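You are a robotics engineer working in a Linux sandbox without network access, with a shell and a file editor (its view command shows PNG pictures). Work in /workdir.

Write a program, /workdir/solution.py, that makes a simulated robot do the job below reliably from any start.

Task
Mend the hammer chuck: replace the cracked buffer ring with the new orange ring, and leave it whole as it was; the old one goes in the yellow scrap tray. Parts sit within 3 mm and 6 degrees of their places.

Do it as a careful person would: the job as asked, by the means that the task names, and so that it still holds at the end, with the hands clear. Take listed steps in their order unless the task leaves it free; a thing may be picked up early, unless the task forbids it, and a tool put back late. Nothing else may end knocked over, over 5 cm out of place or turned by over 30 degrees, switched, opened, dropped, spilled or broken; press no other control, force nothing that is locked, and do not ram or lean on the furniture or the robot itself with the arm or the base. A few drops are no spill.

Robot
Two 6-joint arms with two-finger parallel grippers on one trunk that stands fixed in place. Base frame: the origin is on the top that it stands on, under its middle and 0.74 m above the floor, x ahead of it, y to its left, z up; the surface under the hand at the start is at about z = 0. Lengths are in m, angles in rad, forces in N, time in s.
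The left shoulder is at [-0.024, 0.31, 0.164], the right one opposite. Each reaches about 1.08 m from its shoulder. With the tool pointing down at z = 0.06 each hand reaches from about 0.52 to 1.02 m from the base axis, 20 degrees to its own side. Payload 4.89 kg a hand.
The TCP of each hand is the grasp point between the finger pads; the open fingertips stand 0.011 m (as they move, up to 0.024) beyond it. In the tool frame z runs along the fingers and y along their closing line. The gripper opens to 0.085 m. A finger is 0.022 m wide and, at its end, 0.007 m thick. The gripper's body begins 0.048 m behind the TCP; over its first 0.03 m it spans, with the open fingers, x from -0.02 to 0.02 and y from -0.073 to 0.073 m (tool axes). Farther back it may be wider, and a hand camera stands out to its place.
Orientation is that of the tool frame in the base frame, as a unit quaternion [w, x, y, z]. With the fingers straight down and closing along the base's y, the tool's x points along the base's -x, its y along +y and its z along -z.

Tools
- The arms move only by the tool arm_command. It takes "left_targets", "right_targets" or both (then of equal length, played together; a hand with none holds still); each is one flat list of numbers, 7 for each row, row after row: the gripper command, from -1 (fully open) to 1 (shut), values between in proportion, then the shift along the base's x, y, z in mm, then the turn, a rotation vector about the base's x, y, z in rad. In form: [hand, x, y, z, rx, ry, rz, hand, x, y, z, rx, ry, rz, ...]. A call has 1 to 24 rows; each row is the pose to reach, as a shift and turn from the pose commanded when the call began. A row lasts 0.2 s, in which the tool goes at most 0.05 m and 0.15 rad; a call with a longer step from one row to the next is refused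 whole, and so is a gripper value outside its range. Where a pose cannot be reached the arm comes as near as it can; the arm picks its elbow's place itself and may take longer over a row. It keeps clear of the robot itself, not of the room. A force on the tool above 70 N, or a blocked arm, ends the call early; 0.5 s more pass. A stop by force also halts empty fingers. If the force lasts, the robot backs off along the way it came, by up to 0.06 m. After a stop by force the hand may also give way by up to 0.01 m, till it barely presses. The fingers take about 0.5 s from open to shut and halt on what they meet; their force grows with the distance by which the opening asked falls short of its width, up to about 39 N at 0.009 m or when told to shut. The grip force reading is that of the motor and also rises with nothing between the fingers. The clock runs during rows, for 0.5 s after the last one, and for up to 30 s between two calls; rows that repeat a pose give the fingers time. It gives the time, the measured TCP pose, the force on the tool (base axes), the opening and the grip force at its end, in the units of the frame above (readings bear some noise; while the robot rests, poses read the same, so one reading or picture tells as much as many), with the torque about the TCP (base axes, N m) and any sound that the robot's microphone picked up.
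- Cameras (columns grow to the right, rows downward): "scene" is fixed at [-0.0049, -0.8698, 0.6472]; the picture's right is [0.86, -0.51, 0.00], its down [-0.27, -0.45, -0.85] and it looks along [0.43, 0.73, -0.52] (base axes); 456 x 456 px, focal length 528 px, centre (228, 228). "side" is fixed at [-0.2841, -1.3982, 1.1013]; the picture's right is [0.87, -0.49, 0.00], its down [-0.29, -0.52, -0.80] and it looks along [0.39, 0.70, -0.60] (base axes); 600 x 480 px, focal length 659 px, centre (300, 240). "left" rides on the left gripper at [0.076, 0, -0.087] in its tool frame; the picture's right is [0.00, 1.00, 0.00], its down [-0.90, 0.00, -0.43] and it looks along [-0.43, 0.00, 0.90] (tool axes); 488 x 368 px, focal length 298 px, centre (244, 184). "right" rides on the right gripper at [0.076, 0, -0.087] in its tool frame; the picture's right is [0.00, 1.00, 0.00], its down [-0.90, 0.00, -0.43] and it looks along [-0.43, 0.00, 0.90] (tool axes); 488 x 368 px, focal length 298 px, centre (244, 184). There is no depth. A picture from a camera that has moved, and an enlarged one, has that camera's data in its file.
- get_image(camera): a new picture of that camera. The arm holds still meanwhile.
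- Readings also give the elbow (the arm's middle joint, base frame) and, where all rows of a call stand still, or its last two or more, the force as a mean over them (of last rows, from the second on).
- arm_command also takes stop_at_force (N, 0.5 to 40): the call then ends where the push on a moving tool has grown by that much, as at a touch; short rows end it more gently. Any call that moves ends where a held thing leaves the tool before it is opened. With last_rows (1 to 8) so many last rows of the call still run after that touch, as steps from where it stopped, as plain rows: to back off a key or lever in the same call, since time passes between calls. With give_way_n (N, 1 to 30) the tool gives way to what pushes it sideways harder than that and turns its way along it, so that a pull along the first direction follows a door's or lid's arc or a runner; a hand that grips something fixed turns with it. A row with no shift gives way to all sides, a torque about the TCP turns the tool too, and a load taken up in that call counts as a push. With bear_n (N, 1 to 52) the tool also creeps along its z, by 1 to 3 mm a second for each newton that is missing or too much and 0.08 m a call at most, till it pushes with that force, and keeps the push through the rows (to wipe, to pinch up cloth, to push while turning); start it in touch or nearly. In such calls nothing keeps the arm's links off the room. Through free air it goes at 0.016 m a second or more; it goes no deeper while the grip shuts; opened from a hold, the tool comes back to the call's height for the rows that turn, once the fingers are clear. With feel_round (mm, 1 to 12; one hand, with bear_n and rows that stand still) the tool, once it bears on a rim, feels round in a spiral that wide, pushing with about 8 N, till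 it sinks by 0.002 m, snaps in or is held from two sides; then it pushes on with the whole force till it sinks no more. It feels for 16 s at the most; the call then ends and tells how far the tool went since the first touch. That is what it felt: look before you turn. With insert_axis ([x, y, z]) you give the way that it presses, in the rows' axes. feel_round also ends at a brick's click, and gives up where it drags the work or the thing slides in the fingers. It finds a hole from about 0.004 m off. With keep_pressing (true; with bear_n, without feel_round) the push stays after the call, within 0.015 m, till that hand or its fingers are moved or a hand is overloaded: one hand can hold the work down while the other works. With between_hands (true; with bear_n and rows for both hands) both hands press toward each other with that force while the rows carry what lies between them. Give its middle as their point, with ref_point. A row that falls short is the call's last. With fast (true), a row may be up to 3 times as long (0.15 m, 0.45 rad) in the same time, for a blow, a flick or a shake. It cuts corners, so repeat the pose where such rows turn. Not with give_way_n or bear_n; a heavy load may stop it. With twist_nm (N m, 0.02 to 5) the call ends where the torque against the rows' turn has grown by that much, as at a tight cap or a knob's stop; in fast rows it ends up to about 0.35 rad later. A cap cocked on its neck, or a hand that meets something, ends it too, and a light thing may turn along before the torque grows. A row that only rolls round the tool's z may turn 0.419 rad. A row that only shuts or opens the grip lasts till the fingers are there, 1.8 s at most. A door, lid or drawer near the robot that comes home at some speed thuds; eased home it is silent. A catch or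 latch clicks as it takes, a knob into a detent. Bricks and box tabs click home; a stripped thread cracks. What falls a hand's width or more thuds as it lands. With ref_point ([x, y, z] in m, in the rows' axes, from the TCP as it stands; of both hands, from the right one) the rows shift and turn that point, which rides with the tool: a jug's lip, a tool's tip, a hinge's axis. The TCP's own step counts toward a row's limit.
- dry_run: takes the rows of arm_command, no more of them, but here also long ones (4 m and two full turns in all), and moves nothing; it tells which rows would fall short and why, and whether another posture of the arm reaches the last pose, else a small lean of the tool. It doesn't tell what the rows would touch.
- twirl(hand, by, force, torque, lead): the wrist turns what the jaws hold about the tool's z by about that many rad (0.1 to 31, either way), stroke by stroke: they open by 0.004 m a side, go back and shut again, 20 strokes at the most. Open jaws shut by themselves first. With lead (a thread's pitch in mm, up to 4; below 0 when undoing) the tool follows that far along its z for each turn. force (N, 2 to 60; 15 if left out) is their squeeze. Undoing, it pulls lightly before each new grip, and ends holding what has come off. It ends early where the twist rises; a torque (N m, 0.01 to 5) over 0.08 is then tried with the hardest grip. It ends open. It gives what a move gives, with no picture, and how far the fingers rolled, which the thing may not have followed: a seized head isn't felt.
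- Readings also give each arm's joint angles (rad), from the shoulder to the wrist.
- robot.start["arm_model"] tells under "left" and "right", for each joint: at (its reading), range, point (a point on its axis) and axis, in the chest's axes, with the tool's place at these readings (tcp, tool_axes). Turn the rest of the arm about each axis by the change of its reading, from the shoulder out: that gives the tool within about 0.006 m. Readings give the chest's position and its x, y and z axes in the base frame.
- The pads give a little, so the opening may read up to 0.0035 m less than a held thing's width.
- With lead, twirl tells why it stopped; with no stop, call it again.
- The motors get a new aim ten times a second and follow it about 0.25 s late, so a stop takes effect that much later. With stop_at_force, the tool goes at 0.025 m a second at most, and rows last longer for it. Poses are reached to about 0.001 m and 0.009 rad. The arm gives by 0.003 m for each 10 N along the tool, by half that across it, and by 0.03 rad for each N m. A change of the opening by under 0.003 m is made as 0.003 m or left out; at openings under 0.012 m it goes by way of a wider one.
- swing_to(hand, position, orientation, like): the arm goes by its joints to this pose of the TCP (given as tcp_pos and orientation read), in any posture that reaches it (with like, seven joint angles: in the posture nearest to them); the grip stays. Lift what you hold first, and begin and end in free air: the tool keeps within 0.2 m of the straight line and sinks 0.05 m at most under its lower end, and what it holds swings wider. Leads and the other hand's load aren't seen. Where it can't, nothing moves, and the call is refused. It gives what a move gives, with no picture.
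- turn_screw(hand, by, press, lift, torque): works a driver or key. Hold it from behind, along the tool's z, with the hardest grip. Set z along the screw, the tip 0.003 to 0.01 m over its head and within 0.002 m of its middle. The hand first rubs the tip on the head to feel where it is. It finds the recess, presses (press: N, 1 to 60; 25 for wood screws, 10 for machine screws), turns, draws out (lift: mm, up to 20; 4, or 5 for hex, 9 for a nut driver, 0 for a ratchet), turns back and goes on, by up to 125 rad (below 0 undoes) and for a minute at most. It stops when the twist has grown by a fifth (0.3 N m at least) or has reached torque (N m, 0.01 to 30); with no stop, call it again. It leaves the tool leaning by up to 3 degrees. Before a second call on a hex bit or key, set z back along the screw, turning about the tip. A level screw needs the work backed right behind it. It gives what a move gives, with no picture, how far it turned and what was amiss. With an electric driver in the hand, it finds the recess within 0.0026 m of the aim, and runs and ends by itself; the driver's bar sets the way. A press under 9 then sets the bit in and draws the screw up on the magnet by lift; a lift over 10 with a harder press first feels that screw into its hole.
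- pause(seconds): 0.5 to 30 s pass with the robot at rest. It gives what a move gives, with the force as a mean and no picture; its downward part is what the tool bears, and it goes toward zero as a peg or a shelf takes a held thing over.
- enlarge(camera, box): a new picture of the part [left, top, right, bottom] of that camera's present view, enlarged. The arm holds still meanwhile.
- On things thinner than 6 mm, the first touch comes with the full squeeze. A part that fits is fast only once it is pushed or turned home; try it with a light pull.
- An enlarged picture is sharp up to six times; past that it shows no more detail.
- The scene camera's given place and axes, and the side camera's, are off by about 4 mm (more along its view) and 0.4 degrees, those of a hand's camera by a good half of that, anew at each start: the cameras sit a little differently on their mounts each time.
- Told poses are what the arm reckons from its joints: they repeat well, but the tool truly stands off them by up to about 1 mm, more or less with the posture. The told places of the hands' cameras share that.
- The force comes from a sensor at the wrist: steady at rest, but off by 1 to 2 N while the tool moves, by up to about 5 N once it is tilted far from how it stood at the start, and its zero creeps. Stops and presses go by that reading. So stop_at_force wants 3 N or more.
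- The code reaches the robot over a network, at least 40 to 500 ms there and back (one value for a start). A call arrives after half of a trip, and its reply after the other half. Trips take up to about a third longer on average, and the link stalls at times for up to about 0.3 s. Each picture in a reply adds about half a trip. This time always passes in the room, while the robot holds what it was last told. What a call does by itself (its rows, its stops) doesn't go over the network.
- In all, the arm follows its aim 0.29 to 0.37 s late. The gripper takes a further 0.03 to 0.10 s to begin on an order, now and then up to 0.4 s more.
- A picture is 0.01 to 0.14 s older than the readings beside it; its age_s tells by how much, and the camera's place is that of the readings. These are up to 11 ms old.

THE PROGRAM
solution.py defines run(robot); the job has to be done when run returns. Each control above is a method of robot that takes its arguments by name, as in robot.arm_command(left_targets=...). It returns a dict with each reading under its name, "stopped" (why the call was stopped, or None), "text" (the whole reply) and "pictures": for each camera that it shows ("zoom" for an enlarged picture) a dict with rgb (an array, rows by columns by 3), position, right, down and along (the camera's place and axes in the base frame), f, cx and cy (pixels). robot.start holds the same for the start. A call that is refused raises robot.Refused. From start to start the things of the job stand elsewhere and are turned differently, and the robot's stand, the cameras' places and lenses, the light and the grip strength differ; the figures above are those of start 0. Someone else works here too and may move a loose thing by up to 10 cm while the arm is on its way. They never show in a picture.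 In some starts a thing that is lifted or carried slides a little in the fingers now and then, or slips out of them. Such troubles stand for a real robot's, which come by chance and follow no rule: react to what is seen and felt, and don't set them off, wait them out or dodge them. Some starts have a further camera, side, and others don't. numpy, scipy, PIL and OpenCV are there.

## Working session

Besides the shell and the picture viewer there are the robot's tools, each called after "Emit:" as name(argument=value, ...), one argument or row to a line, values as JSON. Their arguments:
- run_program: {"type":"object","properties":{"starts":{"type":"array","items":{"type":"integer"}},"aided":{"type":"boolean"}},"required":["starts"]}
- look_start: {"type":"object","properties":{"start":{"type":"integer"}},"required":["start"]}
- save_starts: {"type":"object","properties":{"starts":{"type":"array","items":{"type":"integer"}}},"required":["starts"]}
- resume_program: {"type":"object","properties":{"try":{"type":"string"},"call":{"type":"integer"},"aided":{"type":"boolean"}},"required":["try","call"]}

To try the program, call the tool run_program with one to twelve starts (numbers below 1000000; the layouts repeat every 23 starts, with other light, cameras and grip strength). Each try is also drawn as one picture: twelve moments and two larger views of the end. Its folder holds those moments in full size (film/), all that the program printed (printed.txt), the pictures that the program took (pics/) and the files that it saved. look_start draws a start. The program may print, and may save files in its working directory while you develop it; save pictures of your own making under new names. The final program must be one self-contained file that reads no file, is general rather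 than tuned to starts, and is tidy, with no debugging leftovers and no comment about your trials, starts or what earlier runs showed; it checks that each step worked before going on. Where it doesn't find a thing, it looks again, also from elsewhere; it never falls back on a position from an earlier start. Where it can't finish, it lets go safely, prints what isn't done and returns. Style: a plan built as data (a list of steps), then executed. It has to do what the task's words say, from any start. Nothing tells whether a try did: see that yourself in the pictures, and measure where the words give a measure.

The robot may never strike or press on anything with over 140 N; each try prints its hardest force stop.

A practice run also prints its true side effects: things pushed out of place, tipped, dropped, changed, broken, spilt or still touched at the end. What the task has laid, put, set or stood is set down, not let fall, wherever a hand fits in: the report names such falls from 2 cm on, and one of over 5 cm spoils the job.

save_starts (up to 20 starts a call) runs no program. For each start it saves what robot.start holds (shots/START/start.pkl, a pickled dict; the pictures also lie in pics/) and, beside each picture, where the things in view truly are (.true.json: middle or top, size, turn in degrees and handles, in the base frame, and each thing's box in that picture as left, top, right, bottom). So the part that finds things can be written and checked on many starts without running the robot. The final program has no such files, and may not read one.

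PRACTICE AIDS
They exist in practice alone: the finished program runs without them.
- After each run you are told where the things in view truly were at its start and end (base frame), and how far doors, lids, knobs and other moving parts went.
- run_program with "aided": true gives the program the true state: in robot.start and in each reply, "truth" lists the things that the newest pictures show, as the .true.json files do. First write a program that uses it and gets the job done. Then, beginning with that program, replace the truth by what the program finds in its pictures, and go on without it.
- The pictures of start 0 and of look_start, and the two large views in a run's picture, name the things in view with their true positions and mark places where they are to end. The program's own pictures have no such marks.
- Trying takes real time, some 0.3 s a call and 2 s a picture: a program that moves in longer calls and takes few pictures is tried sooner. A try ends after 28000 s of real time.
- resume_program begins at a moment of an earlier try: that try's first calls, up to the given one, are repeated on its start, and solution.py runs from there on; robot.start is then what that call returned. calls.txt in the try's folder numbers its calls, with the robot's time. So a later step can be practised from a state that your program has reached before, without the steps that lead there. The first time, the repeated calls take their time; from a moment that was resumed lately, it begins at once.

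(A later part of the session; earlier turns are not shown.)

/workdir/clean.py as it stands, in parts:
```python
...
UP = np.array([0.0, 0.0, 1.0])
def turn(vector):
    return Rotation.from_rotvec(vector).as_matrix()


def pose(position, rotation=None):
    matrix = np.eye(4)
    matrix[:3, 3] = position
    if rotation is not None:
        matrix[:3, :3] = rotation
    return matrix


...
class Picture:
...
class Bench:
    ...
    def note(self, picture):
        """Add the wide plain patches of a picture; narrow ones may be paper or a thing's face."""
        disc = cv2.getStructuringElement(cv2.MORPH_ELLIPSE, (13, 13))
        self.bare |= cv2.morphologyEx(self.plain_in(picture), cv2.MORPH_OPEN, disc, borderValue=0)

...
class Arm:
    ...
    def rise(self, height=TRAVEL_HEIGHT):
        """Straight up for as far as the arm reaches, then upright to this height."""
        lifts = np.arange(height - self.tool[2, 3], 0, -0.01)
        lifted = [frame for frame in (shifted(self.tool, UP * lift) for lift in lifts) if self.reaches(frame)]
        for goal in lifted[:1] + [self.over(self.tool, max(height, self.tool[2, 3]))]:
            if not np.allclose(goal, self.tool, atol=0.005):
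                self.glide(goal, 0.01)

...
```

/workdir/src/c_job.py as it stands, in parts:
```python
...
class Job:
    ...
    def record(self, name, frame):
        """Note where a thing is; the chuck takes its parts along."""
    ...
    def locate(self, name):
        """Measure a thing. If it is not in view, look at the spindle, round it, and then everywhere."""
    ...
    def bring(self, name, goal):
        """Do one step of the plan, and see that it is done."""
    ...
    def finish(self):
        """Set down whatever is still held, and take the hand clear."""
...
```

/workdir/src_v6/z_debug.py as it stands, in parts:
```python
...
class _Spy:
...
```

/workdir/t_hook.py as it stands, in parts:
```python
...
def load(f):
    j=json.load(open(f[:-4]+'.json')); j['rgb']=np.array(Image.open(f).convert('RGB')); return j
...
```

```bash
cd /workdir && cat src/c_job.py | sed -n 1,420p
```

```text
# ---------------------------------------------------------------- the job

YAWS = np.arange(-np.pi, np.pi, np.pi / 12)
LEANS = np.r_[0, np.linspace(*LEAN_RANGE, 11)]
WORK_AREA = lattice((0.4, 0.6, 0), 0.004) + [0.28, -0.27, 0]
LOOKOUTS = ((0.36, -0.12, -1.2), (0.36, -0.3, 0), (0.36, -0.5, 0), (0.36, -0.1, 0.3), (0.36, -0.4, -1.6),
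            (0.36, -0.3, 1.2), (0.15, 0, -1.8), (0.15, -0.15, 1.8))   # x, y and yaw of the hand
LEAFLETS = 0.55     # beyond this x they may stand, with drawings of the parts on them
BACKDROP = np.array([[LEAFLETS + 100, 0, 100, 1]])   # a post as wide as a wall, which the hand had better not enter
LOOK_AHEAD = 0.05   # a held part no longer hides what is under it once the hand is this far beyond
ATTEMPTS = 24       # at one step


class Job:
    def __init__(self, robot):
        self.robot = robot
        self.arms = [Arm(robot, side) for side in ("right", "left")]
        self.arm = self.arms[1]         # the one at work
        self.parked = []
        self.fixed_cameras = [name for name in ("scene", "side") if name in robot.start["pictures"]]
        self.bench = Bench()
        self.stack = list(ASSEMBLED)    # what is known to be seated on the chuck, bottom first
        self.where = {}                 # pose of each thing's foot, as last known
        self.unsure = set()             # things that have to be looked for again
        self.misses = []                # (name, pose) where a thing was looked at closely, and was not
        self.snapped = set()            # push fits that were heard to go home
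        self.obstacles = []             # posts where the fingers met something during this step
        self.stance = np.eye(4)         # the tool pose last chosen to grip or to deliver in
        self.failed = []                # those in which this step went wrong
        self.balked = []                # (arm, point) to which it found no way during this step
        self.leeway = 0.0               # how far the hand may brush past things, where nothing else will do
        self.held = None                # the part in the hand
        self.hold = None                # its pose in the tool's axes
        self.unturned = 0.0             # the hand's yaw at which it is turned as it was at first
        self.turned = dict.fromkeys(MOVED, 0.0)   # how far each part was turned when it was last let go

    # ------------------------------------------------------------ where things are

    def model(self, name):
        return model_of(tuple(self.stack) if name == "barrel" else (name,))

    def middle(self, name):
        return place(self.where[name], self.model(name).middle)

    def from_spindle(self, name):
        return np.linalg.norm((self.middle(name) - self.middle("barrel"))[:2])

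    def on_spindle(self, name):
        return self.from_spindle(name) < 0.018

    def in_tray(self, point):
        return "tray" in self.where and all(np.abs(place(np.linalg.inv(self.where["tray"]), point)[:2]) < (0.05, 0.035))

    def floor_under(self, point):
        return np.array([*point[:2], TRAY_FLOOR if self.in_tray(point) else 0])

    def perches(self, name, point):
        """The heights at which a thing may rest at a point: that of the bench, and the tops of loose parts there."""
        others = MOVED & self.where.keys() - {name, self.held, *self.stack} if name in MOVED else ()
        return [0] + [PARTS[other].height for other in others if self.where[other][2, 3] < 0.02
                      and np.linalg.norm((self.middle(other) - point)[:2]) < PARTS[other].radius + 0.01]

    def has_arrived(self, name, goal):
        if goal == "spindle":
            return name in self.stack and (name in self.snapped or not PARTS[name].snaps)
        low = self.where[name][2, 3] < 0.02
        if goal == "tray":
            return low and self.in_tray(self.middle(name))
        return (low and self.where[name][2, 2] > 0.99 and self.from_spindle(name) > 0.095
                and not self.in_tray(self.middle(name)))

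    def record(self, name, frame):
        """Note where a thing is; the chuck takes its parts along."""
        if name == "barrel":
            if name in self.where:
                for part in [part for part in self.where if part != name and self.on_spindle(part)]:
                    self.where[part] = shifted(self.where[part], frame[:3, 3] - self.where[name][:3, 3])
            self.where.update({part: shifted(frame, UP * PARTS[part].seat) for part in self.stack})
            for arm in self.arms:
                arm.mind(frame[:3, 3])
        self.where[name] = frame
        self.unsure.discard(name)

    def posts(self, *but):
        """Upright cylinders (x, y, radius, top) round everything known, but for the named things."""
        posts = self.obstacles + [(*arm.shoulder[:2], 0.08, 0.25) for arm in self.arms]
        for name in self.where.keys() - {*but, self.held}:
            frame, part = self.where[name], PARTS[name]
            if name == "barrel":
                posts += [(*frame[:2, 3], *size) for size in ((0.06, 0.012), (0.04, 0.05), (0.015, part.height))]
            elif name == "tray":
                rim = place(frame, self.model(name).rim(0.0085, part.height, 48)[0])
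                posts += [(x, y, 0.003, z) for x, y, z in rim]
            else:
                points, middle = place(frame, self.model(name).edges), self.middle(name)
                posts.append((*middle[:2], np.linalg.norm((points - middle)[:, :2], axis=1).max(), points[:, 2].max()))
        return np.array(posts)

    # ------------------------------------------------------------ looking

    def mount_of(self, camera):
        mounts = [arm.mount for arm in self.arms if arm.side == camera and arm.mount is not None]
        return mounts[0] if mounts else np.eye(4)

    def picture(self, camera=None):
        camera = camera or self.arm.side
        picture = Picture(self.robot.get_image(camera=camera)["pictures"][camera], camera, self.mount_of(camera))
        if camera not in self.fixed_cameras:
            self.bench.note(picture)
        return picture

    def close_up(self, picture, model, frame, margin):
        """An enlarged picture of a model at this pose; the picture itself if that is out of view."""
        middle = place(frame, model.middle)
        pixels = picture.project(place(frame, model.edges))
        border = margin * picture.scale(middle)
        box = np.clip([pixels.min(0) - border, pixels.max(0) + border], 0, picture.size).astype(int)
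        if (box[1] - box[0]).min() < 20:
            return picture
        reply = self.robot.enlarge(camera=picture.camera, box=box.ravel().tolist())
        return Picture(reply["pictures"]["zoom"], picture.camera, self.mount_of(picture.camera), picture.bench)

    def misjudgements(self):
        """The shifts in height at which things may appear in the hand camera, until it is calibrated."""
        return np.outer((-0.007, 0, 0.007) if self.arm.mount is None else (0,), UP)

    def sight(self, name, picture, guess):
        """Measure a thing that lies within a finger's width of a guess, maybe propped on something."""
        model = self.model(name)
        zoom = self.close_up(picture, model, guess, 0.022)
        floor, shifts = place(guess, model.middle) * [1, 1, 0], lattice((0.024, 0.024, 0), 0.0015)
        frames = [model.lying(floor + UP * perch + rise, rest)
                  for perch in self.perches(name, floor) for rest in rests(name) for rise in self.misjudgements()]
        frames = zoom.scan(model, frames, shifts)
        if not frames:
            return None
        lies_flat = name != "tray" and abs(frames[0][2, 2]) > 0.9
        best = zoom.fit(model, frames[0], () if lies_flat else [UP])
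        if name in MOVED and best.shape < 0.72:
            slants = np.arange(0.2, np.pi / 2 if PARTS[name].two_faced else np.pi, 0.28)
            fits = [zoom.fit(model, frame, frame[:3, :2].T) for slant in slants
                    for frame in zoom.scan(model, [model.lying(floor, tilt) for tilt in tilts(slant, 20)], shifts)]
            best = max([fit for fit in fits if fit.shape > best.shape + 0.06] or [best], key=lambda fit: fit.score)
        if best.shape < 0.5 or best.score < (0.38 if name in MOVED else 0.22):
            return None
        middle = place(best.frame, model.middle)
        if PARTS[name].drab and best.shape < 0.7 and middle[0] > LEAFLETS:
            return None
        if PARTS[name].drab and best.shape < 0.62 and picture.camera not in self.fixed_cameras:
            on_fingers = picture.project(middle)[1] > 0.55 * picture.size[1]
            if on_fingers or not self.bench.is_open(middle, self.posts(name)):
                return None
        return best

    def settled(self, name, sighting):
        """The sighted pose, moved along the line of sight onto the floor if it is about that low;
        None if the thing cannot be at such a height, and so is something of another size."""
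        model, eye = self.model(name), sighting.eye[:3, 3]
        middle = place(sighting.frame, model.middle)
        floor = self.floor_under(middle) if name != "tray" else middle * [1, 1, 0]
        height = sighting.frame[2, 3] - model.lying(floor, sighting.frame[:3, :3])[2, 3]
        distance = np.linalg.norm(middle - eye)
        doubt = 0.003 + 0.06 * distance ** 2 + self.misjudgements().max()
        if abs(height) < doubt * (1 if name in MOVED else 2):
            return shifted(sighting.frame, (middle - eye) * height / (eye[2] - middle[2]))
        highest = max(0.035, max(self.perches(name, middle)) + 0.015)
        return sighting.frame if 0 < height < highest and name in MOVED else None

    def spot(self, name, picture, guess):
        sighting = self.sight(name, picture, guess)
        frame = sighting and self.settled(name, sighting)
        if frame is not None:
            self.record(name, frame)
        return frame is not None

    def candidates(self, name, picture):
        """The poses at which a thing seems to lie anywhere in a picture, the likeliest first."""
        model = self.model(name)
        frames = [model.lying(np.zeros(3), rest) for rest in rests(name)]
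        sightings = [self.sight(name, picture, guess) for guess in picture.scan(model, frames, WORK_AREA, count=3)]
        frames = [self.settled(name, seen) for seen in sorted(filter(None, sightings), key=lambda seen: -seen.score)]
        return [frame for frame in frames if frame is not None and not self.is_phantom(name, frame)]

    def is_phantom(self, name, frame):
        """Whether a place has misled more than once; a drawing or a shadow may look like the thing."""
        return sum(other == name and np.linalg.norm((miss - frame)[:2, 3]) < 0.045 for other, miss in self.misses) > 1

    def spot_anywhere(self, name, picture):
        frames = self.candidates(name, picture)
        if frames:
            self.record(name, frames[0])
        return bool(frames)

    def sight_on_spindle(self, name, zoom, chuck):
        """The best fit of a part that is threaded on the spindle at any height, or perched on its tip;
        a ring may also hang there steeply, hooked in the bore."""
        tip, model = PARTS["barrel"].height, model_of((name,), ("barrel",))
        heights = np.arange(PARTS[name].seat - 0.012, tip + 0.003, 0.001)
        fits = [zoom.fit(model, guess, slide=UP) for guess in zoom.scan(model, [chuck], heights[:, None] * UP)]
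        if fits and fits[0].shape > 0.62 and fits[0].frame[2, 3] < chuck[2, 3] + tip - 0.015:
            return fits[0]
        fits += [zoom.fit(model, fit.frame, np.eye(3)[:2]) for fit in fits]
        model = self.model(name)
        frames = [model.centred(chuck[:3, 3] + UP * (tip + 0.002), tilt)
                  for tilt in [np.eye(3), *tilts(0.2), *tilts(0.4), *tilts(0.65)]]
        fits += [zoom.fit(model, guess, np.eye(3)[:2])
                 for guess in zoom.scan(model, frames, lattice((0.008, 0.008, 0.012), 0.002))]
        fits = [fit for fit in fits if np.linalg.norm((place(fit.frame, model.middle) - chuck[:3, 3])[:2]) < 0.011]
        if PARTS[name].two_faced and all(fit.shape < 0.55 for fit in fits):
            frames = [model.centred(chuck[:3, 3] + UP * (tip - 0.002) + 0.012 * tilt[:, 2] * [1, 1, 0], tilt)
                      for tilt in [*tilts(0.85, 16), *tilts(1.1, 16)]]
            hooked = [zoom.fit(model, guess, np.eye(3)[:2])
                      for guess in zoom.scan(model, frames, lattice((0.004, 0.004, 0.006), 0.002))]
            fits += [fit for fit in hooked if fit.shape > 0.55]
        return max(fits, key=lambda fit: fit.score, default=None)

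    def spot_on_spindle(self, name, picture):
        """Measure the chuck and a part on its spindle, which counts to the stack if it is seated."""
        part, below = PARTS[name], [other for other in self.stack if other != name]
        model = model_of(tuple(below), (name,))
        zoom = self.close_up(picture, model_of((*below, name)), self.where["barrel"], 0.016)
        frames = [shifted(self.where["barrel"], rise) for rise in self.misjudgements()]
        guesses = zoom.scan(model, frames, lattice((0.015, 0.015, 0), 0.001))
        chuck = guesses and zoom.fit(model, guesses[0])
        if not chuck or chuck.shape < 0.4 or self.settled("barrel", chuck) is None:
            self.unsure.add("barrel")
            return False
        seen = self.sight_on_spindle(name, zoom, chuck.frame)
        found = seen and seen.shape > 0.45 and seen.colour > 0.4 and (seen.score > 0.47 or not part.drab)
        if chuck.shape < 0.55 and not (found and seen.shape > 0.55):   # unless the part plainly hides it
            self.unsure.add("barrel")
            return False
        self.stack = below
        self.record("barrel", self.settled("barrel", chuck))
        if not found:
            return False
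        frame = shifted(seen.frame, self.where["barrel"][:3, 3] - chuck.frame[:3, 3])
        if abs(frame[2, 3] - self.where["barrel"][2, 3] - part.seat) < 0.003 and frame[2, 2] > 0.995:
            self.stack.append(name)
            frame = shifted(self.where["barrel"], UP * part.seat)
        self.record(name, frame)
        return True

    def measure(self, name):
        """Measure a thing from where the hand is; tells whether it is in view."""
        picture = self.picture()
        self.unsure.add(name)
        if name in MOVED and self.on_spindle(name):
            return self.spot_on_spindle(name, picture)
        return self.spot(name, picture, self.where[name]) or self.spot_anywhere(name, picture)

    def go_over(self, name, height):
        """Bring a hand's camera over a thing: that of the arm at work, unless the other gets much nearer."""
        point = self.middle(name)
        station = np.minimum(point, [BACK, np.inf, np.inf])
        views = {arm: arm.over(pose(station, attitude(arm.posture(pose(station, DOWN))[0])), height)
                 for arm in self.by_turn()}
        for arm in sorted(views, key=lambda arm: np.linalg.norm((views[arm][:3, 3] - point)[:2]) // 0.04):
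            self.take_over(arm)
            if arm.can_go(views[arm]):
                return arm.travel(views[arm])
        raise Trouble(f"neither hand can get over the {name}")

    def lookouts(self):
        """Bring the hand camera to one place after another from which it overlooks the bench."""
        for x, y, yaw in LOOKOUTS:
            frame = self.arm.over(pose([x, y, 0], attitude(yaw)), SURVEY_HEIGHT)
            if self.arm.reaches(frame) and self.arm.can_go(frame):
                self.arm.travel(frame)
                yield self.picture()

    def overviews(self):
        """Pictures from every camera, and from one place after another."""
        yield from map(self.picture, self.fixed_cameras)
        for arm in self.by_turn():
            self.take_over(arm)
            yield from self.lookouts()

    def search(self, name):
        """Look for a thing everywhere, and make sure of it from above."""
        for picture in self.overviews():
            for frame in self.candidates(name, picture):
                self.record(name, frame)
                with suppress(Trouble):
                    self.go_over(name, SURVEY_HEIGHT)
                    if self.measure(name):
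                        return
                self.misses.append((name, frame))
        self.unsure.add(name)
        self.misses = []
        raise Missing(f"the {name} is nowhere to be seen")

    def locate(self, name):
        """Measure a thing. If it is not in view, look at the spindle, round it, and then everywhere."""
        if self.measure(name):
            return
        for _ in range(2 if name in MOVED else 0):
            if "barrel" in self.unsure:
                self.locate("barrel")
            self.go_over("barrel", TRAVEL_HEIGHT)
            picture = self.picture()
            if self.spot_on_spindle(name, picture) or self.spot_anywhere(name, picture):
                return
            if "barrel" not in self.unsure:
                break
        self.search(name)

    def calibrate(self, name):
        """Find how the hand camera sits on its mount, from views of one thing from all round."""
        arm, model, views = self.arm, self.model(name), []
        heading = arm.posture(arm.tool)[0]
        for offset, beyond in ((0, 0), (-1.1, 0.05), (-2.3, 0), (1.1, 0.05), (2.3, 0)):
            frame = arm.over(pose(self.middle(name) + turn(UP * (heading + offset)) @ [beyond, 0, 0],
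                                  attitude(heading + offset)))
            if arm.reaches(frame) and clearance([frame], arm.opening, self.posts()) > 0.01 and arm.can_go(frame):
                arm.travel(frame)
                views.append(self.sight(name, self.picture(), self.where[name]))
        views = [view for view in views if view]
        if len(views) < 2:
            raise Trouble(f"the {name} could not be seen from several sides")
        seen = [place(np.linalg.inv(view.eye) @ view.frame, model.middle) for view in views]

        def misses(x):
            mount = pose(x[:3], turn(x[3:6]))
            return [point - place(np.linalg.inv(view.eye @ mount), x[6:]) for view, point in zip(views, seen)]

        def weighted(x):
            sideways = [(miss - 0.8 * ray * (miss @ ray)) / 0.0003 for miss, ray in zip(misses(x), map(unit, seen))]
            return np.r_[np.ravel(sideways), x[:3] / 0.003, x[3:6] / 0.005, (x[8] - self.middle(name)[2]) / 0.0007]

        solution = least_squares(weighted, np.r_[np.zeros(6), self.middle(name)], loss="soft_l1", x_scale=1e-3).x
        if np.abs(weighted(solution)[:-7]).max() > 5:
            raise Trouble(f"the {name} moved while it was measured")
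        arm.mount = pose(solution[:3], turn(solution[3:6]))

    def look_in_hand(self):
        """Measure how the part sits between the fingers, which may have squashed it to an oval."""
        if self.fingers_empty():
            raise Slipped("the fingers are empty")
        picture, tool = self.picture(), self.arm.tool
        model, part = self.model(self.held), PARTS[self.held]
        expected = tool @ self.hold
        narrowed = min(self.arm.width / (2 * part.radius), 1) if part.grip else 1
        oval = np.eye(3) + (narrowed - 1) * np.outer(self.hold[1, :3], self.hold[1, :3])
        for leans, reach in (((0, -0.15, 0.15, -0.35, 0.35), 0.012), (np.arange(-8, 9) * 0.2, 0.024)):
            rotations = [turn(lean * tool[:3, 1]) @ expected[:3, :3] @ oval for lean in leans]
            frames = [model.centred(place(expected, model.middle), rotation) for rotation in rotations]
            zoom = self.close_up(picture, model, expected, reach)
            shifts = lattice((0.012, 0, reach), 0.001) @ tool[:3, :3].T
            guesses = [best for frame in frames for best in zoom.scan(model, [frame], shifts)]
            guesses.append(expected @ pose(0, oval))
            seen = max((zoom.fit(model, guess, [tool[:3, 1]]) for guess in guesses), key=lambda fit: fit.score)
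            if seen.shape > 0.5 and seen.colour > 0.35:
                hold = np.linalg.inv(tool) @ seen.frame @ pose(0, np.linalg.inv(oval))
                if place(hold, model.edges)[:, 2].min() < FINGER_REACH + 0.004:
                    self.hold = hold
                    return
        raise Trouble("it is not seen between the fingers")

    # ------------------------------------------------------------ choosing how to stand

    def upright_lean(self):
        """The lean of the tool at which the held part stands upright."""
        return wrap(np.pi - np.arctan2(self.hold[0, 2], self.hold[2, 2]))

    def grips(self, name):
        """Tool poses that grip a part, each with a cost."""
        part, frame = PARTS[name], self.where[name]
        axis, floor = frame[:3, 2], self.floor_under(frame[:3, 3])[2]
        slant, towards = np.arccos(np.clip(axis[2], -1, 1)), np.arctan2(axis[1], axis[0])
        pads = place(frame, UP * (part.depth - PAD)) if slant < 0.45 else self.middle(name)
        if self.on_spindle(name):
            stances = [(towards + yaw, 0) for yaw in YAWS]
        elif slant < 0.45:
            stances = [(towards + yaw, lean) for yaw in YAWS for lean in (0, -0.15, 0.15, -0.3, 0.3, 0.5)]
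        elif slant > 3:
            stances = [(yaw, lean) for yaw in YAWS for lean in (0, *LEAN_RANGE)]
        else:
            stances = [(yaw, lean) for yaw in (towards, towards + np.pi) for lean in LEANS]

        def cost(yaw, lean):
            along_x, _, along_z = axis @ attitude(yaw, lean)
            upright = wrap(np.pi - np.arctan2(along_x, along_z))
            return (3 * (lean != 0) + 4 * abs(lean) + 20 * np.sin(slant) * abs(np.sin(yaw - towards))
                    + toppling(part, upright - np.clip(upright, *LEAN_RANGE)))

        return [(off_the_floor(pose(pads - PAD * attitude(*stance)[:, 2], attitude(*stance)), floor), cost(*stance))
                for stance in stances]

    def lowered(self, name, point, rotation):
        """The tool pose, turned like this, at which the held part rests on a point."""
        hold = self.hold if self.held else pose(UP * PARTS[name].depth, DOWN)
        frame = self.model(name).lying(point, rotation @ hold[:3, :3])
        return off_the_floor(frame @ np.linalg.inv(hold), point[2])

    def settings(self, name, point, slack):
        """Tool poses that set the held part on the bench as upright as can be, or worse by some slack."""
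        upright = self.upright_lean()
        costs = {lean: toppling(PARTS[name], wrap(upright - lean)) + 4 * abs(lean)
                 for lean in ([upright] if abs(upright) < 0.35 else LEANS)}
        return [(self.lowered(name, point, attitude(yaw, lean)), cost) for lean, cost in costs.items()
                if cost <= min(costs.values()) + slack for yaw in self.unturned + YAWS]

    def deliveries(self, name, goal, arm):
        """Tool poses that bring a part onto its seat on the spindle, or onto the tray's floor."""
        if goal == "spindle":
            seat = self.where["barrel"][:3, 3] + UP * (PARTS[name].seat + PARTS[name].depth)
            return [(pose(seat, attitude(yaw)), 0) for yaw in self.unturned + YAWS]
        tray = self.where["tray"]
        lengthwise = np.arctan2(tray[1, 0], tray[0, 0])
        across = unit(np.cross(tray[:3, 3] - arm.shoulder, UP))
        return [(self.lowered(name, self.floor_under(place(tray, np.array([along, 0, 0]))),
                              attitude(lengthwise + side, tilt=tilt * across)), 10 * abs(tilt) + 250 * abs(along))
                for side in (-np.pi / 2, np.pi / 2) for tilt in np.arange(-6, 7) * 0.06 for along in (0, -0.012, 0.012)]

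    def failures(self, tool):
        """How often this step went wrong at about this tool pose."""
        return sum(np.allclose(tool[:3, :3], other[:3, :3], atol=0.3)
```

```bash
cd /workdir && cat src/c_job.py | sed -n 420,830p
```

```text
        return sum(np.allclose(tool[:3, :3], other[:3, :3], atol=0.3)
                   and np.allclose(tool[:2, 3], other[:2, 3], atol=0.025) for other in self.failed)

    def ways(self, arm, name, options, into=None):
        """For the options that an arm can take, the best first: a cost, where to look from, and the way down."""
        onto_spindle = into == "barrel" or into is None and self.held is None and self.on_spindle(name)
        known = np.vstack([self.posts(name, into, *(self.stack if onto_spindle else ())),
                           *(other.housing() for other in self.arms if other is not arm)])
        strangers = self.bench.strangers(self.posts())
        opening = 2 * PARTS[name].radius + 0.014
        handiest = self.unturned if self.held else yaw_and_tilt(arm.tool)[0]
        ways = []
        for low, cost in options:
            above = at_height(low, TRAVEL_HEIGHT if onto_spindle else low[2, 3] + 0.05)
            if not (arm.reaches(low) and arm.reaches(above)):
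                continue
            hover, yaw = arm.over(low), yaw_and_tilt(low)[0]
            ahead = -hover[:3, 0] * (LOOK_AHEAD if self.held else 0)
            wanted = pose(at_height(low, TRAVEL_HEIGHT)[:3, 3] + ahead, hover[:3, :3])
            view = arm.over(wanted)
            gap = clearance([low, above, (above + hover) / 2, hover, view], opening, known)
            if gap > 0.001 - self.leeway and arm.reaches(hover) and arm.reaches(view):
                near = strangers[np.linalg.norm(strangers[:, :2] - low[:2, 3], axis=1) < 0.3]
                cost += (200 * max(0, 0.025 - gap) + 60 * np.clip(0.02 - clearance([low], opening, near), 0, 0.05)
                         + 60 * max(0, -clearance([low], opening, BACKDROP))
                         + 50 * np.linalg.norm(view - wanted) + 4 * self.failures(low)
                         + 0.25 * abs(wrap(yaw - arm.posture(low)[0])) + 0.5 * abs(wrap(yaw - handiest)))
                ways.append((cost, view, [hover, above, low]))
        return sorted(ways, key=lambda way: way[0])

    def choose(self, name, options, into=None):
        """Where to look from and the way down, for the best option that the arm at work can take; else None."""
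        for _, view, way in self.ways(self.arm, name, options, into)[:25]:
            if self.arm.can_go(view, way):
                self.stance = way[-1]
                return view, way
        return None

    def balks(self, arm, name):
        """How often an arm found no way to where a thing is now."""
        return sum(other is arm and np.linalg.norm(point - self.middle(name)) < 0.03 for other, point in self.balked)

    def approach(self, target, name, options, into=None):
        """Go over the target and measure it, again and again till it stays put. Gives the way down."""
        for _ in range(5):
            choice = self.choose(name, options(), into)
            if not choice:
                self.balked.append((self.arm, self.middle(target)))
                raise self.cornered(f"the {self.arm.side} hand finds no way to the {target}")
            view, way = choice
            self.arm.travel(view)
            before = self.where[target]
            if not self.measure(target):
                self.misses.append((target, before))
                raise Trouble(f"the {target} is not where it was")
            shift = self.where[target][:3, 3] - before[:3, 3]
            turned = np.abs(self.where[target][:3, :3] - before[:3, :3]).max()
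            if np.linalg.norm(shift) < 0.006 and turned < 0.06:
                if self.arm.mount is not None or self.held:
                    return [shifted(way[0], shift * [1, 1, 0])] + [shifted(frame, shift) for frame in way[1:]]
                awkward = self.on_spindle(target) or self.in_tray(self.middle(target)) or self.middle(target)[0] > BACK
                self.calibrate("barrel" if awkward else target)
        raise Trouble(f"the {target} could not be measured at rest")

    def free_spots(self, name, arms):
        """Bare places near the chuck, with room for the part and the fingers, that these arms reach."""
        room = self.bench.room(self.posts(name)) - PARTS[name].radius
        distance = np.linalg.norm(self.bench.points - self.where["barrel"][:3, 3], axis=-1)
        usable = (room > 0.012) & (distance > 0.105)
        cost = (distance - 5 * np.minimum(room, 0.045))[usable]
        for point in self.bench.points[usable][np.argsort(cost)]:
            heights = [point + [x, y, z] for x, y in ((0.012, 0), (-0.012, 0), (0, -0.012)) for z in (0.02, 0.15)]
            if all(arm.reaches(pose(p, attitude(arm.posture(pose(p, DOWN))[0]))) for arm in arms for p in heights):
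                yield point

    # ------------------------------------------------------------ handling

    def by_turn(self):
        return sorted((arm for arm in self.arms if not arm.folded), key=lambda arm: arm is not self.arm)

    def take_over(self, arm):
        """Let this arm work; the other one keeps out of its way."""
        for other in self.arms:
            if other is not arm and other not in self.parked:
                other.park()
        self.arm, self.parked = arm, [other for other in self.arms if other is not arm]

    def bringers(self, name, goal):
        """The arms that can take a part to its goal; of two, not the one that has balked there more often."""
        if goal == "bench":
            return self.by_turn()
        into = "barrel" if goal == "spindle" else goal
        balks = {arm: self.balks(arm, into) for arm in self.by_turn()
                 if self.ways(arm, name, self.deliveries(name, goal, arm), into)}
        if not balks:
            self.unsure.add(into)
            raise self.cornered(f"neither hand can get to the {goal}")
        return [arm for arm in balks if balks[arm] == min(balks.values())]

    def cornered(self, message):
        """Allow a tighter way next time; gives the trouble to raise."""
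        self.obstacles, self.leeway = [], min(self.leeway + 0.003, 0.012)
        return Trouble(message)

    def pick(self, name, firmly):
        """Grip a part and lift it. A soft one stays round till it is clear of the spindle."""
        arm, part = self.arm, PARTS[name]
        arm.jaws(2 * part.radius + 0.014)
        _, above, low = self.approach(name, name, lambda: self.grips(name))
        on_spindle, before = self.on_spindle(name), self.middle(name)
        if not on_spindle:
            self.reach_down(above, 0.005)
            if not self.measure(name) or np.linalg.norm(self.middle(name) - before) > 0.005:
                raise Trouble("it is no longer under the hand")
            low = shifted(low, (self.middle(name) - before) * [1, 1, 0])
        arm.glide(at_height(low, above[2, 3]))
        self.reach_down(low, 0.003)
        share = 1 if not on_spindle else 0.2 if len(self.failed) > 1 else 0   # an oval ring binds on the spindle
        self.grip(name, part.grip - share * part.snug)
        if on_spindle:
            self.draw_off(low)
        arm.rise()
        self.tighten(firmly)

    def tighten(self, firmly):
        """Close the fingers for carrying, and see how the part sits. A soft one is squashed only if
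        firmly, and only with its middle between them: from their very tips it would shoot away."""
        arm, part = self.arm, PARTS[self.held]
        arm.jaws(min(arm.opening, part.grip - part.snug))
        self.look_in_hand()
        if firmly and arm.opening and place(self.hold, self.model(self.held).middle)[2] < FINGER_REACH:
            arm.jaws(0)
            self.look_in_hand()

    def grip(self, name, opening):
        arm, part = self.arm, PARTS[name]
        unloaded = arm.force
        arm.jaws(opening)
        if not -0.005 - part.snug < arm.width - 2 * part.radius < 0.005:
            arm.jaws(2 * part.radius + 0.014)
            raise Trouble("the fingers did not close on it")
        uneven = (arm.force - unloaded) @ arm.tool[:3, 1]
        if part.snug and self.on_spindle(name) and abs(uneven) > 1:   # a light grip needs both fingers to bear
            arm.glide(shifted(arm.tool, arm.tool[:3, 1] * np.clip(uneven / RUBBER_STIFFNESS, -0.002, 0.002)))
        self.held, self.hold = name, np.linalg.inv(arm.tool) @ self.where[name]
        self.unturned = yaw_and_tilt(arm.tool)[0] - self.turned[name]
        self.stack = [other for other in self.stack if other != name]
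        self.snapped.discard(name)

    def pulls_clear(self, force):
        """Pull the held part up off the spindle. If it sticks or the chuck comes along, go back down.
        A rubber ring is held tighter just over the tip, where it would only go back on if it got away."""
        arm, low, part = self.arm, self.arm.tool, PARTS[self.held]
        clear = PARTS["barrel"].height + FINGER_REACH + part.height if part.snug else TRAVEL_HEIGHT
        if not arm.feel(at_height(low, clear), force) and arm.force[2] > -7:
            if part.snug:
                arm.jaws(min(arm.opening, part.grip - part.snug))
            return True
        arm.feel(low, 20)
        return False

    def draw_off(self, low):
        """Take the held part off the spindle, gripping again a little higher if it does not come."""
        name, part, opening = self.held, PARTS[self.held], self.arm.opening
        for higher in (0.002, 0.004, None):
            if self.pulls_clear(part.push):
                return
            self.held = None
            self.arm.jaws(2 * part.radius + 0.014)
            if higher:
                self.arm.glide(shifted(low, UP * higher))
                self.grip(name, opening)
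        raise Trouble("it sticks on the spindle")

    def reach_down(self, goal, step):
        """Lower the open hand; where the fingers meet something, they keep away for the rest of the step."""
        arm = self.arm
        if arm.feel(goal, 7, step) and arm.tool[2, 3] > goal[2, 3] + 0.003:
            tips = place(arm.tool, np.array([[0, side * (arm.opening / 2 + 0.007), FINGER_REACH] for side in (-1, 1)]))
            self.obstacles += [(x, y, 0.001, z) for x, y, z in tips if z < 0.05]
            raise Bumped("the fingers met something on the way down")

    def at_spindle(self):
        """Whether the fingers are down round the spindle, where they may have closed on the chuck itself."""
        x, y, z = self.arm.tool[:3, 3] - self.where["barrel"][:3, 3]
        return np.hypot(x, y) < 0.04 and z < PARTS["barrel"].height + FINGER_REACH + 0.003

    def fingers_empty(self):
        return self.arm.width < PARTS[self.held].radius

    def check_hold(self):
        """See that the part sits well enough in the fingers to be threaded on."""
        self.look_in_hand()
        if abs(self.upright_lean()) > 0.12 or self.hold[2, 3] > PARTS[self.held].depth + 0.005:
            raise Trouble("it sits badly in the fingers")

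    def let_go(self, wider=0.012):
        """Open the fingers and lift them clear."""
        name, self.held = self.held, None
        self.where[name] = self.arm.tool @ self.hold
        self.turned[name] = yaw_and_tilt(self.arm.tool)[0] - self.unturned
        self.arm.jaws(2 * PARTS[name].radius + wider)
        self.arm.rise()

    def lower(self, way, floor):
        """Go down a way till the held part rests, and let it go there."""
        arm, (hover, above, low) = self.arm, way
        arm.glide(hover)
        if not arm.feel(above, 8, 0.005):
            arm.feel(off_the_floor(shifted(low, -UP * 0.008), floor - 0.002), 4, 0.002)
        if arm.tool[2, 3] > low[2, 3] + 0.018:
            self.obstacles.append((*low[:2, 3], 0.01, 0.001))
            raise Trouble("something lies where it was to be set down")
        self.let_go(0.012 if floor == 0 else 0.008)

    def set_aside(self, arms):
        """Put the held part on a bare place that these arms reach; look round for more if there is none."""
        name = self.held
        for slack in (4, 4, np.inf):
            tried = []
            for point in self.free_spots(name, arms):
                if len(tried) < 10 and all(np.linalg.norm(point - other) > 0.03 for other in tried):
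                    tried.append(point)
                    choice = self.choose(name, self.settings(name, point, slack))
                    if choice:
                        view, way = choice
                        self.arm.travel(view)
                        if self.bench.confirm(self.picture(), point, PARTS[name].radius + 0.01):
                            return self.lower(way, 0)
            list(self.lookouts())
        raise Trouble("there is no free place on the bench")

    def discard(self):
        name = self.held
        way = self.approach("tray", name, lambda: self.deliveries(name, "tray", self.arm), "tray")
        self.unsure.add("tray")
        self.lower(way, TRAY_FLOOR)

    def slide_on(self):
        """Thread the held part onto the spindle and press it onto its seat."""
        arm, name, part = self.arm, self.held, PARTS[self.held]
        self.check_hold()
        low = self.approach("barrel", name, lambda: self.deliveries(name, "spindle", arm), "barrel")[-1]
        self.check_hold()
        rotation = attitude(yaw_and_tilt(low)[0], self.upright_lean() * (abs(self.upright_lean()) > 0.03))
        tip = self.where["barrel"][:3, 3] + UP * PARTS["barrel"].height
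        poised = pose(tip + UP * 0.008 - rotation @ self.hold[:3, 3], rotation)
        if not arm.reaches(poised):
            raise Trouble("it sits badly in the fingers")
        for goal in (at_height(poised, TRAVEL_HEIGHT), poised, poised):
            arm.glide(goal)
        if part.snug:
            with suppress(Slipped):   # the tip pushes it deeper into the fingers, which then let it round out
                arm.feel(shifted(poised, -UP * 0.019), 12, 0.002)
            with suppress(Slipped):   # eased under load, or all the way, it would shoot down the spindle
                arm.glide(shifted(arm.tool, UP * 0.0025))
            arm.jaws(part.grip - THREADING_PINCH)
        if part.grip:
            self.work_over(tip)
            arm.jaws(0)
        if arm.width < 2 * part.radius - 0.005:
            self.let_go()
        else:
            self.press_down(tip)

    def work_over(self, tip):
        """Coax a lightly held part over the spindle's tip, till its middle is past. Off to the side
        it tips towards its overhang; off along the closing line it stays behind, level."""
        arm, middle = self.arm, self.model(self.held).middle
        nudges, before = [0.001, -0.002, 0.003], self.hold[2, 3]
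        for _ in range(9):
            self.look_in_hand()
            part = arm.tool @ self.hold
            to_go = place(part, middle)[2] - tip[2] + 0.0055
            slant = np.linalg.norm(part[:2, 2])
            if to_go < 0.0015 and slant < 0.075:
                return
            if slant > 0.4 or self.hold[2, 3] < 0.01:
                break
            if slant > 0.06:
                aside = -unit(part[:3, 2] * [1, 1, 0]) * min(0.012 * slant, 0.002)
            elif before - self.hold[2, 3] > 0.0025 and nudges:
                aside = nudges.pop(0) * arm.tool[:3, 1]
            else:
                aside = np.zeros(3)
            step = np.clip(to_go, 0.002, 0.004 if aside.any() else 0.006 + max(0, part[2, 3] - tip[2]))
            before = self.hold[2, 3]
            arm.follow([shifted(arm.tool, aside - UP * down) for down in np.linspace(0, step, 8)], stop_at_force=6)
        raise Trouble("it does not go over the tip of the spindle")

    def press_down(self, tip):
        """Push the held part down the spindle and let it go; a hard one that stays on top is taken back."""
        arm, name, part = self.arm, self.held, PARTS[self.held]
        arm.heard_snap = False
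        seated = self.where["barrel"][2, 3] + part.seat + max(self.hold[2, 3], FINGER_REACH)
        beyond = seated - 0.006 - 0.0005 * part.push
        touched = arm.feel(at_height(arm.tool, beyond), part.push, 0.002)
        if arm.tool[2, 3] > seated + 0.006 and not part.grip:
            arm.follow([arm.tool] * 2, bear_n=10, feel_round=3)
            touched = arm.feel(at_height(arm.tool, beyond), part.push, 0.002)
            on_top = place(arm.tool @ self.hold, self.model(name).middle)[2] > tip[2] - 0.008
            if on_top and self.pulls_clear(10):
                raise Trouble("it does not slide onto the spindle")
        if not touched:
            raise Trouble("the spindle was not under it")
        self.let_go()
        if arm.heard_snap:
            self.snapped.add(name)

    def carry(self, name, goal):
        """Take a part one leg nearer to its goal: by way of the bench if one hand cannot do it all."""
        grips = self.grips(name)
        takers = {arm: ways[0][0] for arm in self.by_turn() if (ways := self.ways(arm, name, grips))}
        if not takers:
            raise self.cornered("neither hand can get to it")
        bringers = self.bringers(name, goal)
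        arm = min(takers, key=lambda arm: takers[arm] + 4 * (arm is not self.arm) + 20 * (arm not in bringers)
                  + 30 * self.balks(arm, name))
        self.take_over(arm)
        self.pick(name, firmly=goal != "spindle" or arm not in bringers)
        if arm not in bringers:
            self.set_aside([arm, bringers[0]])
        elif goal == "tray":
            self.discard()
        elif goal == "bench":
            self.set_aside([arm])
        else:
            self.slide_on()

    def empty_hand(self):
        """Lift the hand clear, and set down what it may still be holding after a mishap."""
        arm = self.arm
        if self.held and self.at_spindle() and (arm.width < SPINDLE_WIDTH + 0.004 or not self.pulls_clear(8)):
            self.let_go()
        arm.rise()
        if self.held:
            try:
                self.tighten(firmly=True)
            except Trouble:
                arm.jaws(0)
                if self.fingers_empty():
                    return self.let_go()
            self.set_aside([arm])

    def bring(self, name, goal):
        """Do one step of the plan, and see that it is done."""
        self.obstacles, self.failed, self.balked, self.misses, self.leeway = [], [], [], [], 0.0
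        attempts = 0
        while attempts < ATTEMPTS:
            attempts += 1
            try:
                if attempts > 1:
                    self.empty_hand()
                    for thing in sorted(self.unsure & {"barrel", "tray"}) + [name]:
                        self.locate(thing)
                    if self.has_arrived(name, goal):
                        return
                self.carry(name, goal)
            except Trouble as trouble:
                print(f"{name}: {trouble}")
                self.failed.append(self.stance)
                attempts += trouble.weight
        raise Trouble(f"the {name} could not be brought to the {goal}")

    def survey(self):
        """Find the chuck, the new ring and the tray, and map the bench round them."""
        for name in ("barrel", "orange ring", "tray"):
            any(self.spot_anywhere(name, self.picture(camera)) for camera in self.fixed_cameras)
        if "barrel" not in self.where:
            self.search("barrel")

        def reached(arm):
            needs = (("barrel", TRAVEL_HEIGHT, 3), ("orange ring", 0.02, 1), ("tray", 0.03, 1))
            return sum(weight * arm.reaches(pose(self.where[name][:3, 3] + UP * height, DOWN))
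                       for name, height, weight in needs if name in self.where)

        self.take_over(max(self.arms, key=reached))
        for picture in islice(self.lookouts(), 3):
            for name in {"orange ring", "tray"} - self.where.keys():
                self.spot_anywhere(name, picture)
        for name in {"orange ring", "tray"} - self.where.keys():
            self.search(name)

    def finish(self):
        """Set down whatever is still held, and take the hand clear."""
        for _ in range(3):
            try:
                self.empty_hand()
                return self.arm.rise(SURVEY_HEIGHT)
            except Trouble as trouble:
                print(f"The hand could not be taken clear: {trouble}")


def run(robot):
    job, steps = Job(robot), list(PLAN)
    try:
        job.survey()
        while steps:
            job.bring(*steps[0])
            steps.pop(0)
        print("The chuck is mended and the cracked ring lies in the scrap tray.")
    except (Trouble, robot.Refused) as trouble:
        print(f"Stopped: {trouble}. Not done:", ", ".join(f"{name} to the {goal}" for name, goal in steps))
    job.finish()
```

```bash
cd /workdir && ls shots | tr '\n' ' '; ls runs | tail -14; sed -n 135,150p runs/072_start95/calls.txt | cut -c1-200; ls runs/072_start95/pics | head -30; cat src/z_debug.py; awk 'length>120' src/[abc]_*.py
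```

```text
0 1 10 1001 1002 1003 1004 1005 1006 1007 1008 1009 1010 1011 1012 1013 1014 1015 1016 1017 1018 1019 1020 1021 1022 1023 1024 1025 1026 1027 1028 1029 1030 1031 1032 1033 1034 1035 1036 1037 1038 1039 1040 1041 1042 1043 1044 1045 1046 1047 1048 1049 1050 1051 1052 1053 1054 1055 1056 1057 1058 1059 1060 11 12 13 14 15 16 17 18 19 2 20 21 22 2301 2303 2304 2307 2324 2326 2327 2330 2347 2349 2350 2353 2370 2372 24 26 29 3 30 31 4 47 49 5 6 68 7 70 72 74 8 82 9 070_start99
071_start103
071_start105
071_start106
071_start88
071_start90
071_start98
071_start99
072_start101
072_start104
072_start105
072_start87
072_start95
072_start99
135 212.9 s arm_command
136 214.2 s arm_command
137 214.3 s get_image
138 214.5 s enlarge
139 214.9 s enlarge
140 218.1 s arm_command
141 218.2 s get_image
142 218.4 s enlarge
143 218.7 s enlarge
144 222.1 s arm_command
145 223.9 s arm_command
146 224.0 s get_image
147 224.2 s enlarge
148 224.4 s get_image
149 224.6 s enlarge
150 224.9 s dry_run
000_left.json
000_left.png
000_right.json
000_right.png
000_scene.json
000_scene.png
000_side.json
000_side.png
001_scene.json
001_scene.png
002_zoom.json
002_zoom.png
003_zoom.json
003_zoom.png
004_zoom.json
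004_zoom.png
005_scene.json
005_scene.png
006_zoom.json
006_zoom.png
007_zoom.json
007_zoom.png
008_zoom.json
008_zoom.png
009_scene.json
009_scene.png
010_zoom.json
010_zoom.png
011_zoom.json
011_zoom.png


# ======== development harness (not part of the final program)
import time as _time, traceback as _tb, pickle as _pk
_LOG=open('log.txt','w'); _PICS=[]; _T={}
_TN={'barrel':'hammer nose barrel','dust cap':'black dust cap','grip sleeve':'grey grip sleeve','stop ring':'bronze stop ring','cracked ring':'cracked buffer ring','orange ring':'orange ring','tray':'yellow scrap tray'}
def _log(*a): _LOG.write(' '.join(str(x) for x in a)+'\n'); _LOG.flush()
def _f(v,k=1000): return '('+' '.join('%.1f'%(k*x) for x in v)+')'
class _Spy:
    def __init__(s,r): s._r=r; s.start=r.start; s.Refused=r.Refused; s.n=0; s.clock=0
    def __getattr__(s,n):
        f=getattr(s._r,n)
        def g(**k):
            r=f(**k); s.n+=1; s.clock=r.get('clock',s.clock)
            for t in r.get('truth',[]): _T[t['name']]=t
            if n=='arm_command':
                h='left' if 'left_targets' in k else 'right'; heard=[l for l in r['text'].split('\n') if l.startswith('heard') or 'felt' in l or 'short' in l]
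                _log('   #%d t%.0f'%(s.n,s.clock),h[0],_f(r[h+'_tcp_pos']),'F',r[h+'_force'],'w%.1f gf%.1f'%(1000*r[h+'_grip_width'],r[h+'_grip_force']),{a:b for a,b in k.items() if 'targ' not in a} or '',(r['stopped'] or '')[:90],heard or '')
            if n=='dry_run' and 'short' in r['text']: _log('   dry',r['text'][:200].replace('\n',' '))
            if n in('get_image','enlarge'): _log('   #%d'%s.n,n,k.get('camera'))
            return r
        return g
def _wrap(cls,name,show):
    f=getattr(cls,name)
    def g(self,*a,**k):
        t=_time.process_time()
        try: r=f(self,*a,**k)
        except Trouble as e:
            _log(name,[x for x in a if isinstance(x,str)],'TROUBLE',e); raise
        _log(name,[x for x in a if isinstance(x,str)],show(self,a,r),'%.1fs'%(_time.process_time()-t)); return r
    setattr(cls,name,g)
def _err(job,n):
    t=_T.get(_TN[n])
    if n not in job.where: return 'unknown'
    m=place(job.where[n],model_of((n,)).middle)
    return _f(m)+' az%.2f'%job.where[n][2,2]+(' ERR'+_f(m-t['centre'])+' tilt%s'%t['tilt'] if t and 'centre' in t else '')
_wrap(Picture,'fit',lambda s,a,r:'%s shape %.2f col %.2f az%.3f'%(_f(r.frame[:3,3]),r.shape,r.colour,r.frame[2,2]))
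for _n in('spot','spot_on_spindle','search'): _wrap(Job,_n,lambda s,a,r:'%s %s %s'%(r,_err(s,a[0]),len(s.stack)))
_wrap(Job,'look_in_hand',lambda s,a,r:'%s hold %s lean %.1f w%.1f'%(s.held,_f(s.hold[:3,3]),np.degrees(s.upright_lean()),1000*s.arm.width)+(' ERR'+_f(s.arm.tool[:3,:3].T@(place(s.arm.tool@s.hold,s.model(s.held).middle)-_T[_TN[s.held]]['centre']))+' tilt%s'%_T[_TN[s.held]]['tilt'] if _TN[s.held] in _T else ''))
_wrap(Job,'calibrate',lambda s,a,r:_f(s.arm.mount[:3,3])+_f(Rotation.from_matrix(s.arm.mount[:3,:3]).as_rotvec()))
_wrap(Job,'choose',lambda s,a,r:r and '%s yaw %.2f tilt %s'%(_f(r[1][2][:3,3]),yaw_and_tilt(r[1][2])[0],_f(yaw_and_tilt(r[1][2])[1],57.3)))
_wrap(Bench,'confirm',lambda s,a,r:r)
for _n in('bring','pick','work_over','take_over','slide_on','discard','set_aside'): _wrap(Job,_n,lambda s,a,r:(r,s.arm.side))
_fin=Job.finish
def _finish(s):
    _fin(s); cv2.imwrite('bench.png',255*s.bench.bare[::-1,::-1])
Job.finish=_finish
_run=run
def run(robot):
    spy=_Spy(robot)
    for t in robot.start.get('truth',[]): _T[t['name']]=t
    try: _run(spy)
    except Exception:
        _log(_tb.format_exc()); print(_tb.format_exc()[-700:])
    print('calls',spy.n,'clock',spy.clock,'cpu %.0f'%_time.process_time())
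```

Emit:
save_starts(
  starts=[95],
)

```text
shots/95: start.pkl, pics/000_scene.true.json, pics/000_right.true.json, pics/000_left.true.json, pics/000_side.true.json
```

```bash
cd /workdir && cat > exp8.py <<'EOF'
import pickle, glob, json
from PIL import Image
def run(robot):
    spy=_Spy(robot); now=robot.start
    spy.start=pickle.load(open('/workdir/shots/95/start.pkl','rb'))
    job=Job(spy)
    job.stack=['barrel']; job.record('barrel',pose([.3805,-.355,0]))
    for a in job.arms: a.reading=now
    job.arm=job.arms[0]; job.parked=[job.arms[1]]; job.arm.opening=job.arm.width
    for f in glob.glob('/workdir/runs/072_start95/pics/0[012]*_right.png'):
        j=json.load(open(f[:-4]+'.json')); j['rgb']=np.array(Image.open(f).convert('RGB')); job.bench.note(Picture(j))
    job.record('dust cap',pose([.325,-.241,0])); job.record('grip sleeve',pose([.449,-.241,0])); job.record('stop ring',pose([.455,-.461,0]))
    job.record('orange ring',pose([.36,-.529,0]))
    job.record('tray',pose([.169,-.598,0],turn(UP*np.radians(-174))))
    try:
        job.arm.mount=MOUNT; job.record('cracked ring',pose([.3805,-.355,0.15])); job.arm.rise(); job.locate('cracked ring')
        job.bring('cracked ring','tray')
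    except Trouble as t: print('STOP',t)
    job.finish(); print(job.robot.n,job.robot.clock)
EOF
grep -n "^calibrate" runs/072_start95/log.txt; grep -n "#14[0-9]" runs/072_start95/log.txt | cut -c1-200
```

```text
67:calibrate ['barrel'] (1.0 -0.3 2.4)(-0.6 0.3 0.7) 1.2s
237:   #140 t218 r (380.6 -354.4 189.5) F [0.1, 0.2, -0.4] w41.5 gf0.0   
238:   #141 get_image right
239:   #142 enlarge right
241:   #143 enlarge right
261:   #144 t222 r (380.6 -354.4 189.4) F [0.1, 0.3, -0.5] w0.0 gf20.0   
262:   #145 t224 r (380.6 -354.4 189.4) F [0.2, 0.2, -0.7] w60.7 gf0.1   
263:   #146 get_image right
264:   #147 enlarge right
267:   #148 get_image right
268:   #149 enlarge right
```

```bash
cd /workdir && sed -i 's/MOUNT/pose([.001,-.0003,.0024],turn([-.0006,.0003,.0007]))/' exp8.py && cat src/a_vision.py src/b_arm.py src/c_job.py src/z_debug.py exp8.py > solution.py && python3 -c "import ast;ast.parse(open('/workdir/solution.py').read())"
```

```text
(no output)
```

Emit:
resume_program(
  try="072_start95",
  call=145,
  aided=true,
)

```text
start 95: the program ran to its end; ended at 980 s after 558 calls; force stops 0; side effects: none; picture: runs/074_start95/film.png
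truly, at the start (base frame, m): hammer nose barrel middle [0.381, -0.355, 0.064], turned -127.0 degrees; orange ring middle [0.36, -0.529, 0.007], turned -161.0 degrees; grey grip sleeve middle [0.381, -0.355, 0.083], turned -127.0 degrees; black dust cap middle [0.381, -0.355, 0.12], turned -127.0 degrees; scrap tray top [0.169, -0.598, 0.004], turned -174.0 degrees; upper drill shell middle [0.392, -0.082, 0.012], turned -90.0 degrees; drill battery middle [0.259, -0.035, 0.024], turned -90.0 degrees; grey terminal block middle [0.491, 0.015, 0.015], turned -90.0 degrees; hammer chuck leaflet middle [0.628, -0.346, 0.133], turned -90.0 degrees; lower drill shell middle [0.337, 0.116, 0.018], turned -90.0 degrees; green control board middle [0.491, 0.075, 0.016], turned -90.0 degrees; yellow scrap tray middle [0.169, -0.598, 0.015], turned -174.0 degrees; blue capacitor middle [0.491, 0.13, 0.015], turned -90.0 degrees; short bronze ring gear middle [0.416, -0.8, 0.007], turned -90.0 degrees; tall black ring gear middle [0.326, -0.8, 0.01], turned -90.0 degrees; cordless drill leaflet middle [0.637, 0.145, 0.133], turned -90.0 degrees
truly, at the end (base frame, m): hammer nose barrel middle [0.38, -0.355, 0.064], turned -127.0 degrees; orange ring middle [0.36, -0.529, 0.007], turned -161.0 degrees; bronze stop ring middle [0.455, -0.461, 0.005], turned -128.0 degrees; grey grip sleeve middle [0.449, -0.241, 0.025], turned -157.0 degrees; black dust cap middle [0.325, -0.241, 0.012], turned 173.0 degrees; cracked buffer ring middle [0.167, -0.595, 0.028], turned -174.0 degrees; scrap tray top [0.169, -0.598, 0.004], turned -174.0 degrees; drill battery middle [0.259, -0.035, 0.024], turned -90.0 degrees; lower drill shell middle [0.337, 0.116, 0.018], turned -90.0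 degrees; upper drill shell middle [0.392, -0.082, 0.012], turned -90.0 degrees
cracked ring: it is not seen between the fingers
cracked ring: the cracked ring is nowhere to be seen
cracked ring: the cracked ring is nowhere to be seen
cracked ring: the cracked ring is nowhere to be seen
cracked ring: the cracked ring is nowhere to be seen
STOP the cracked ring could not be brought to the tray
558 980.3
```

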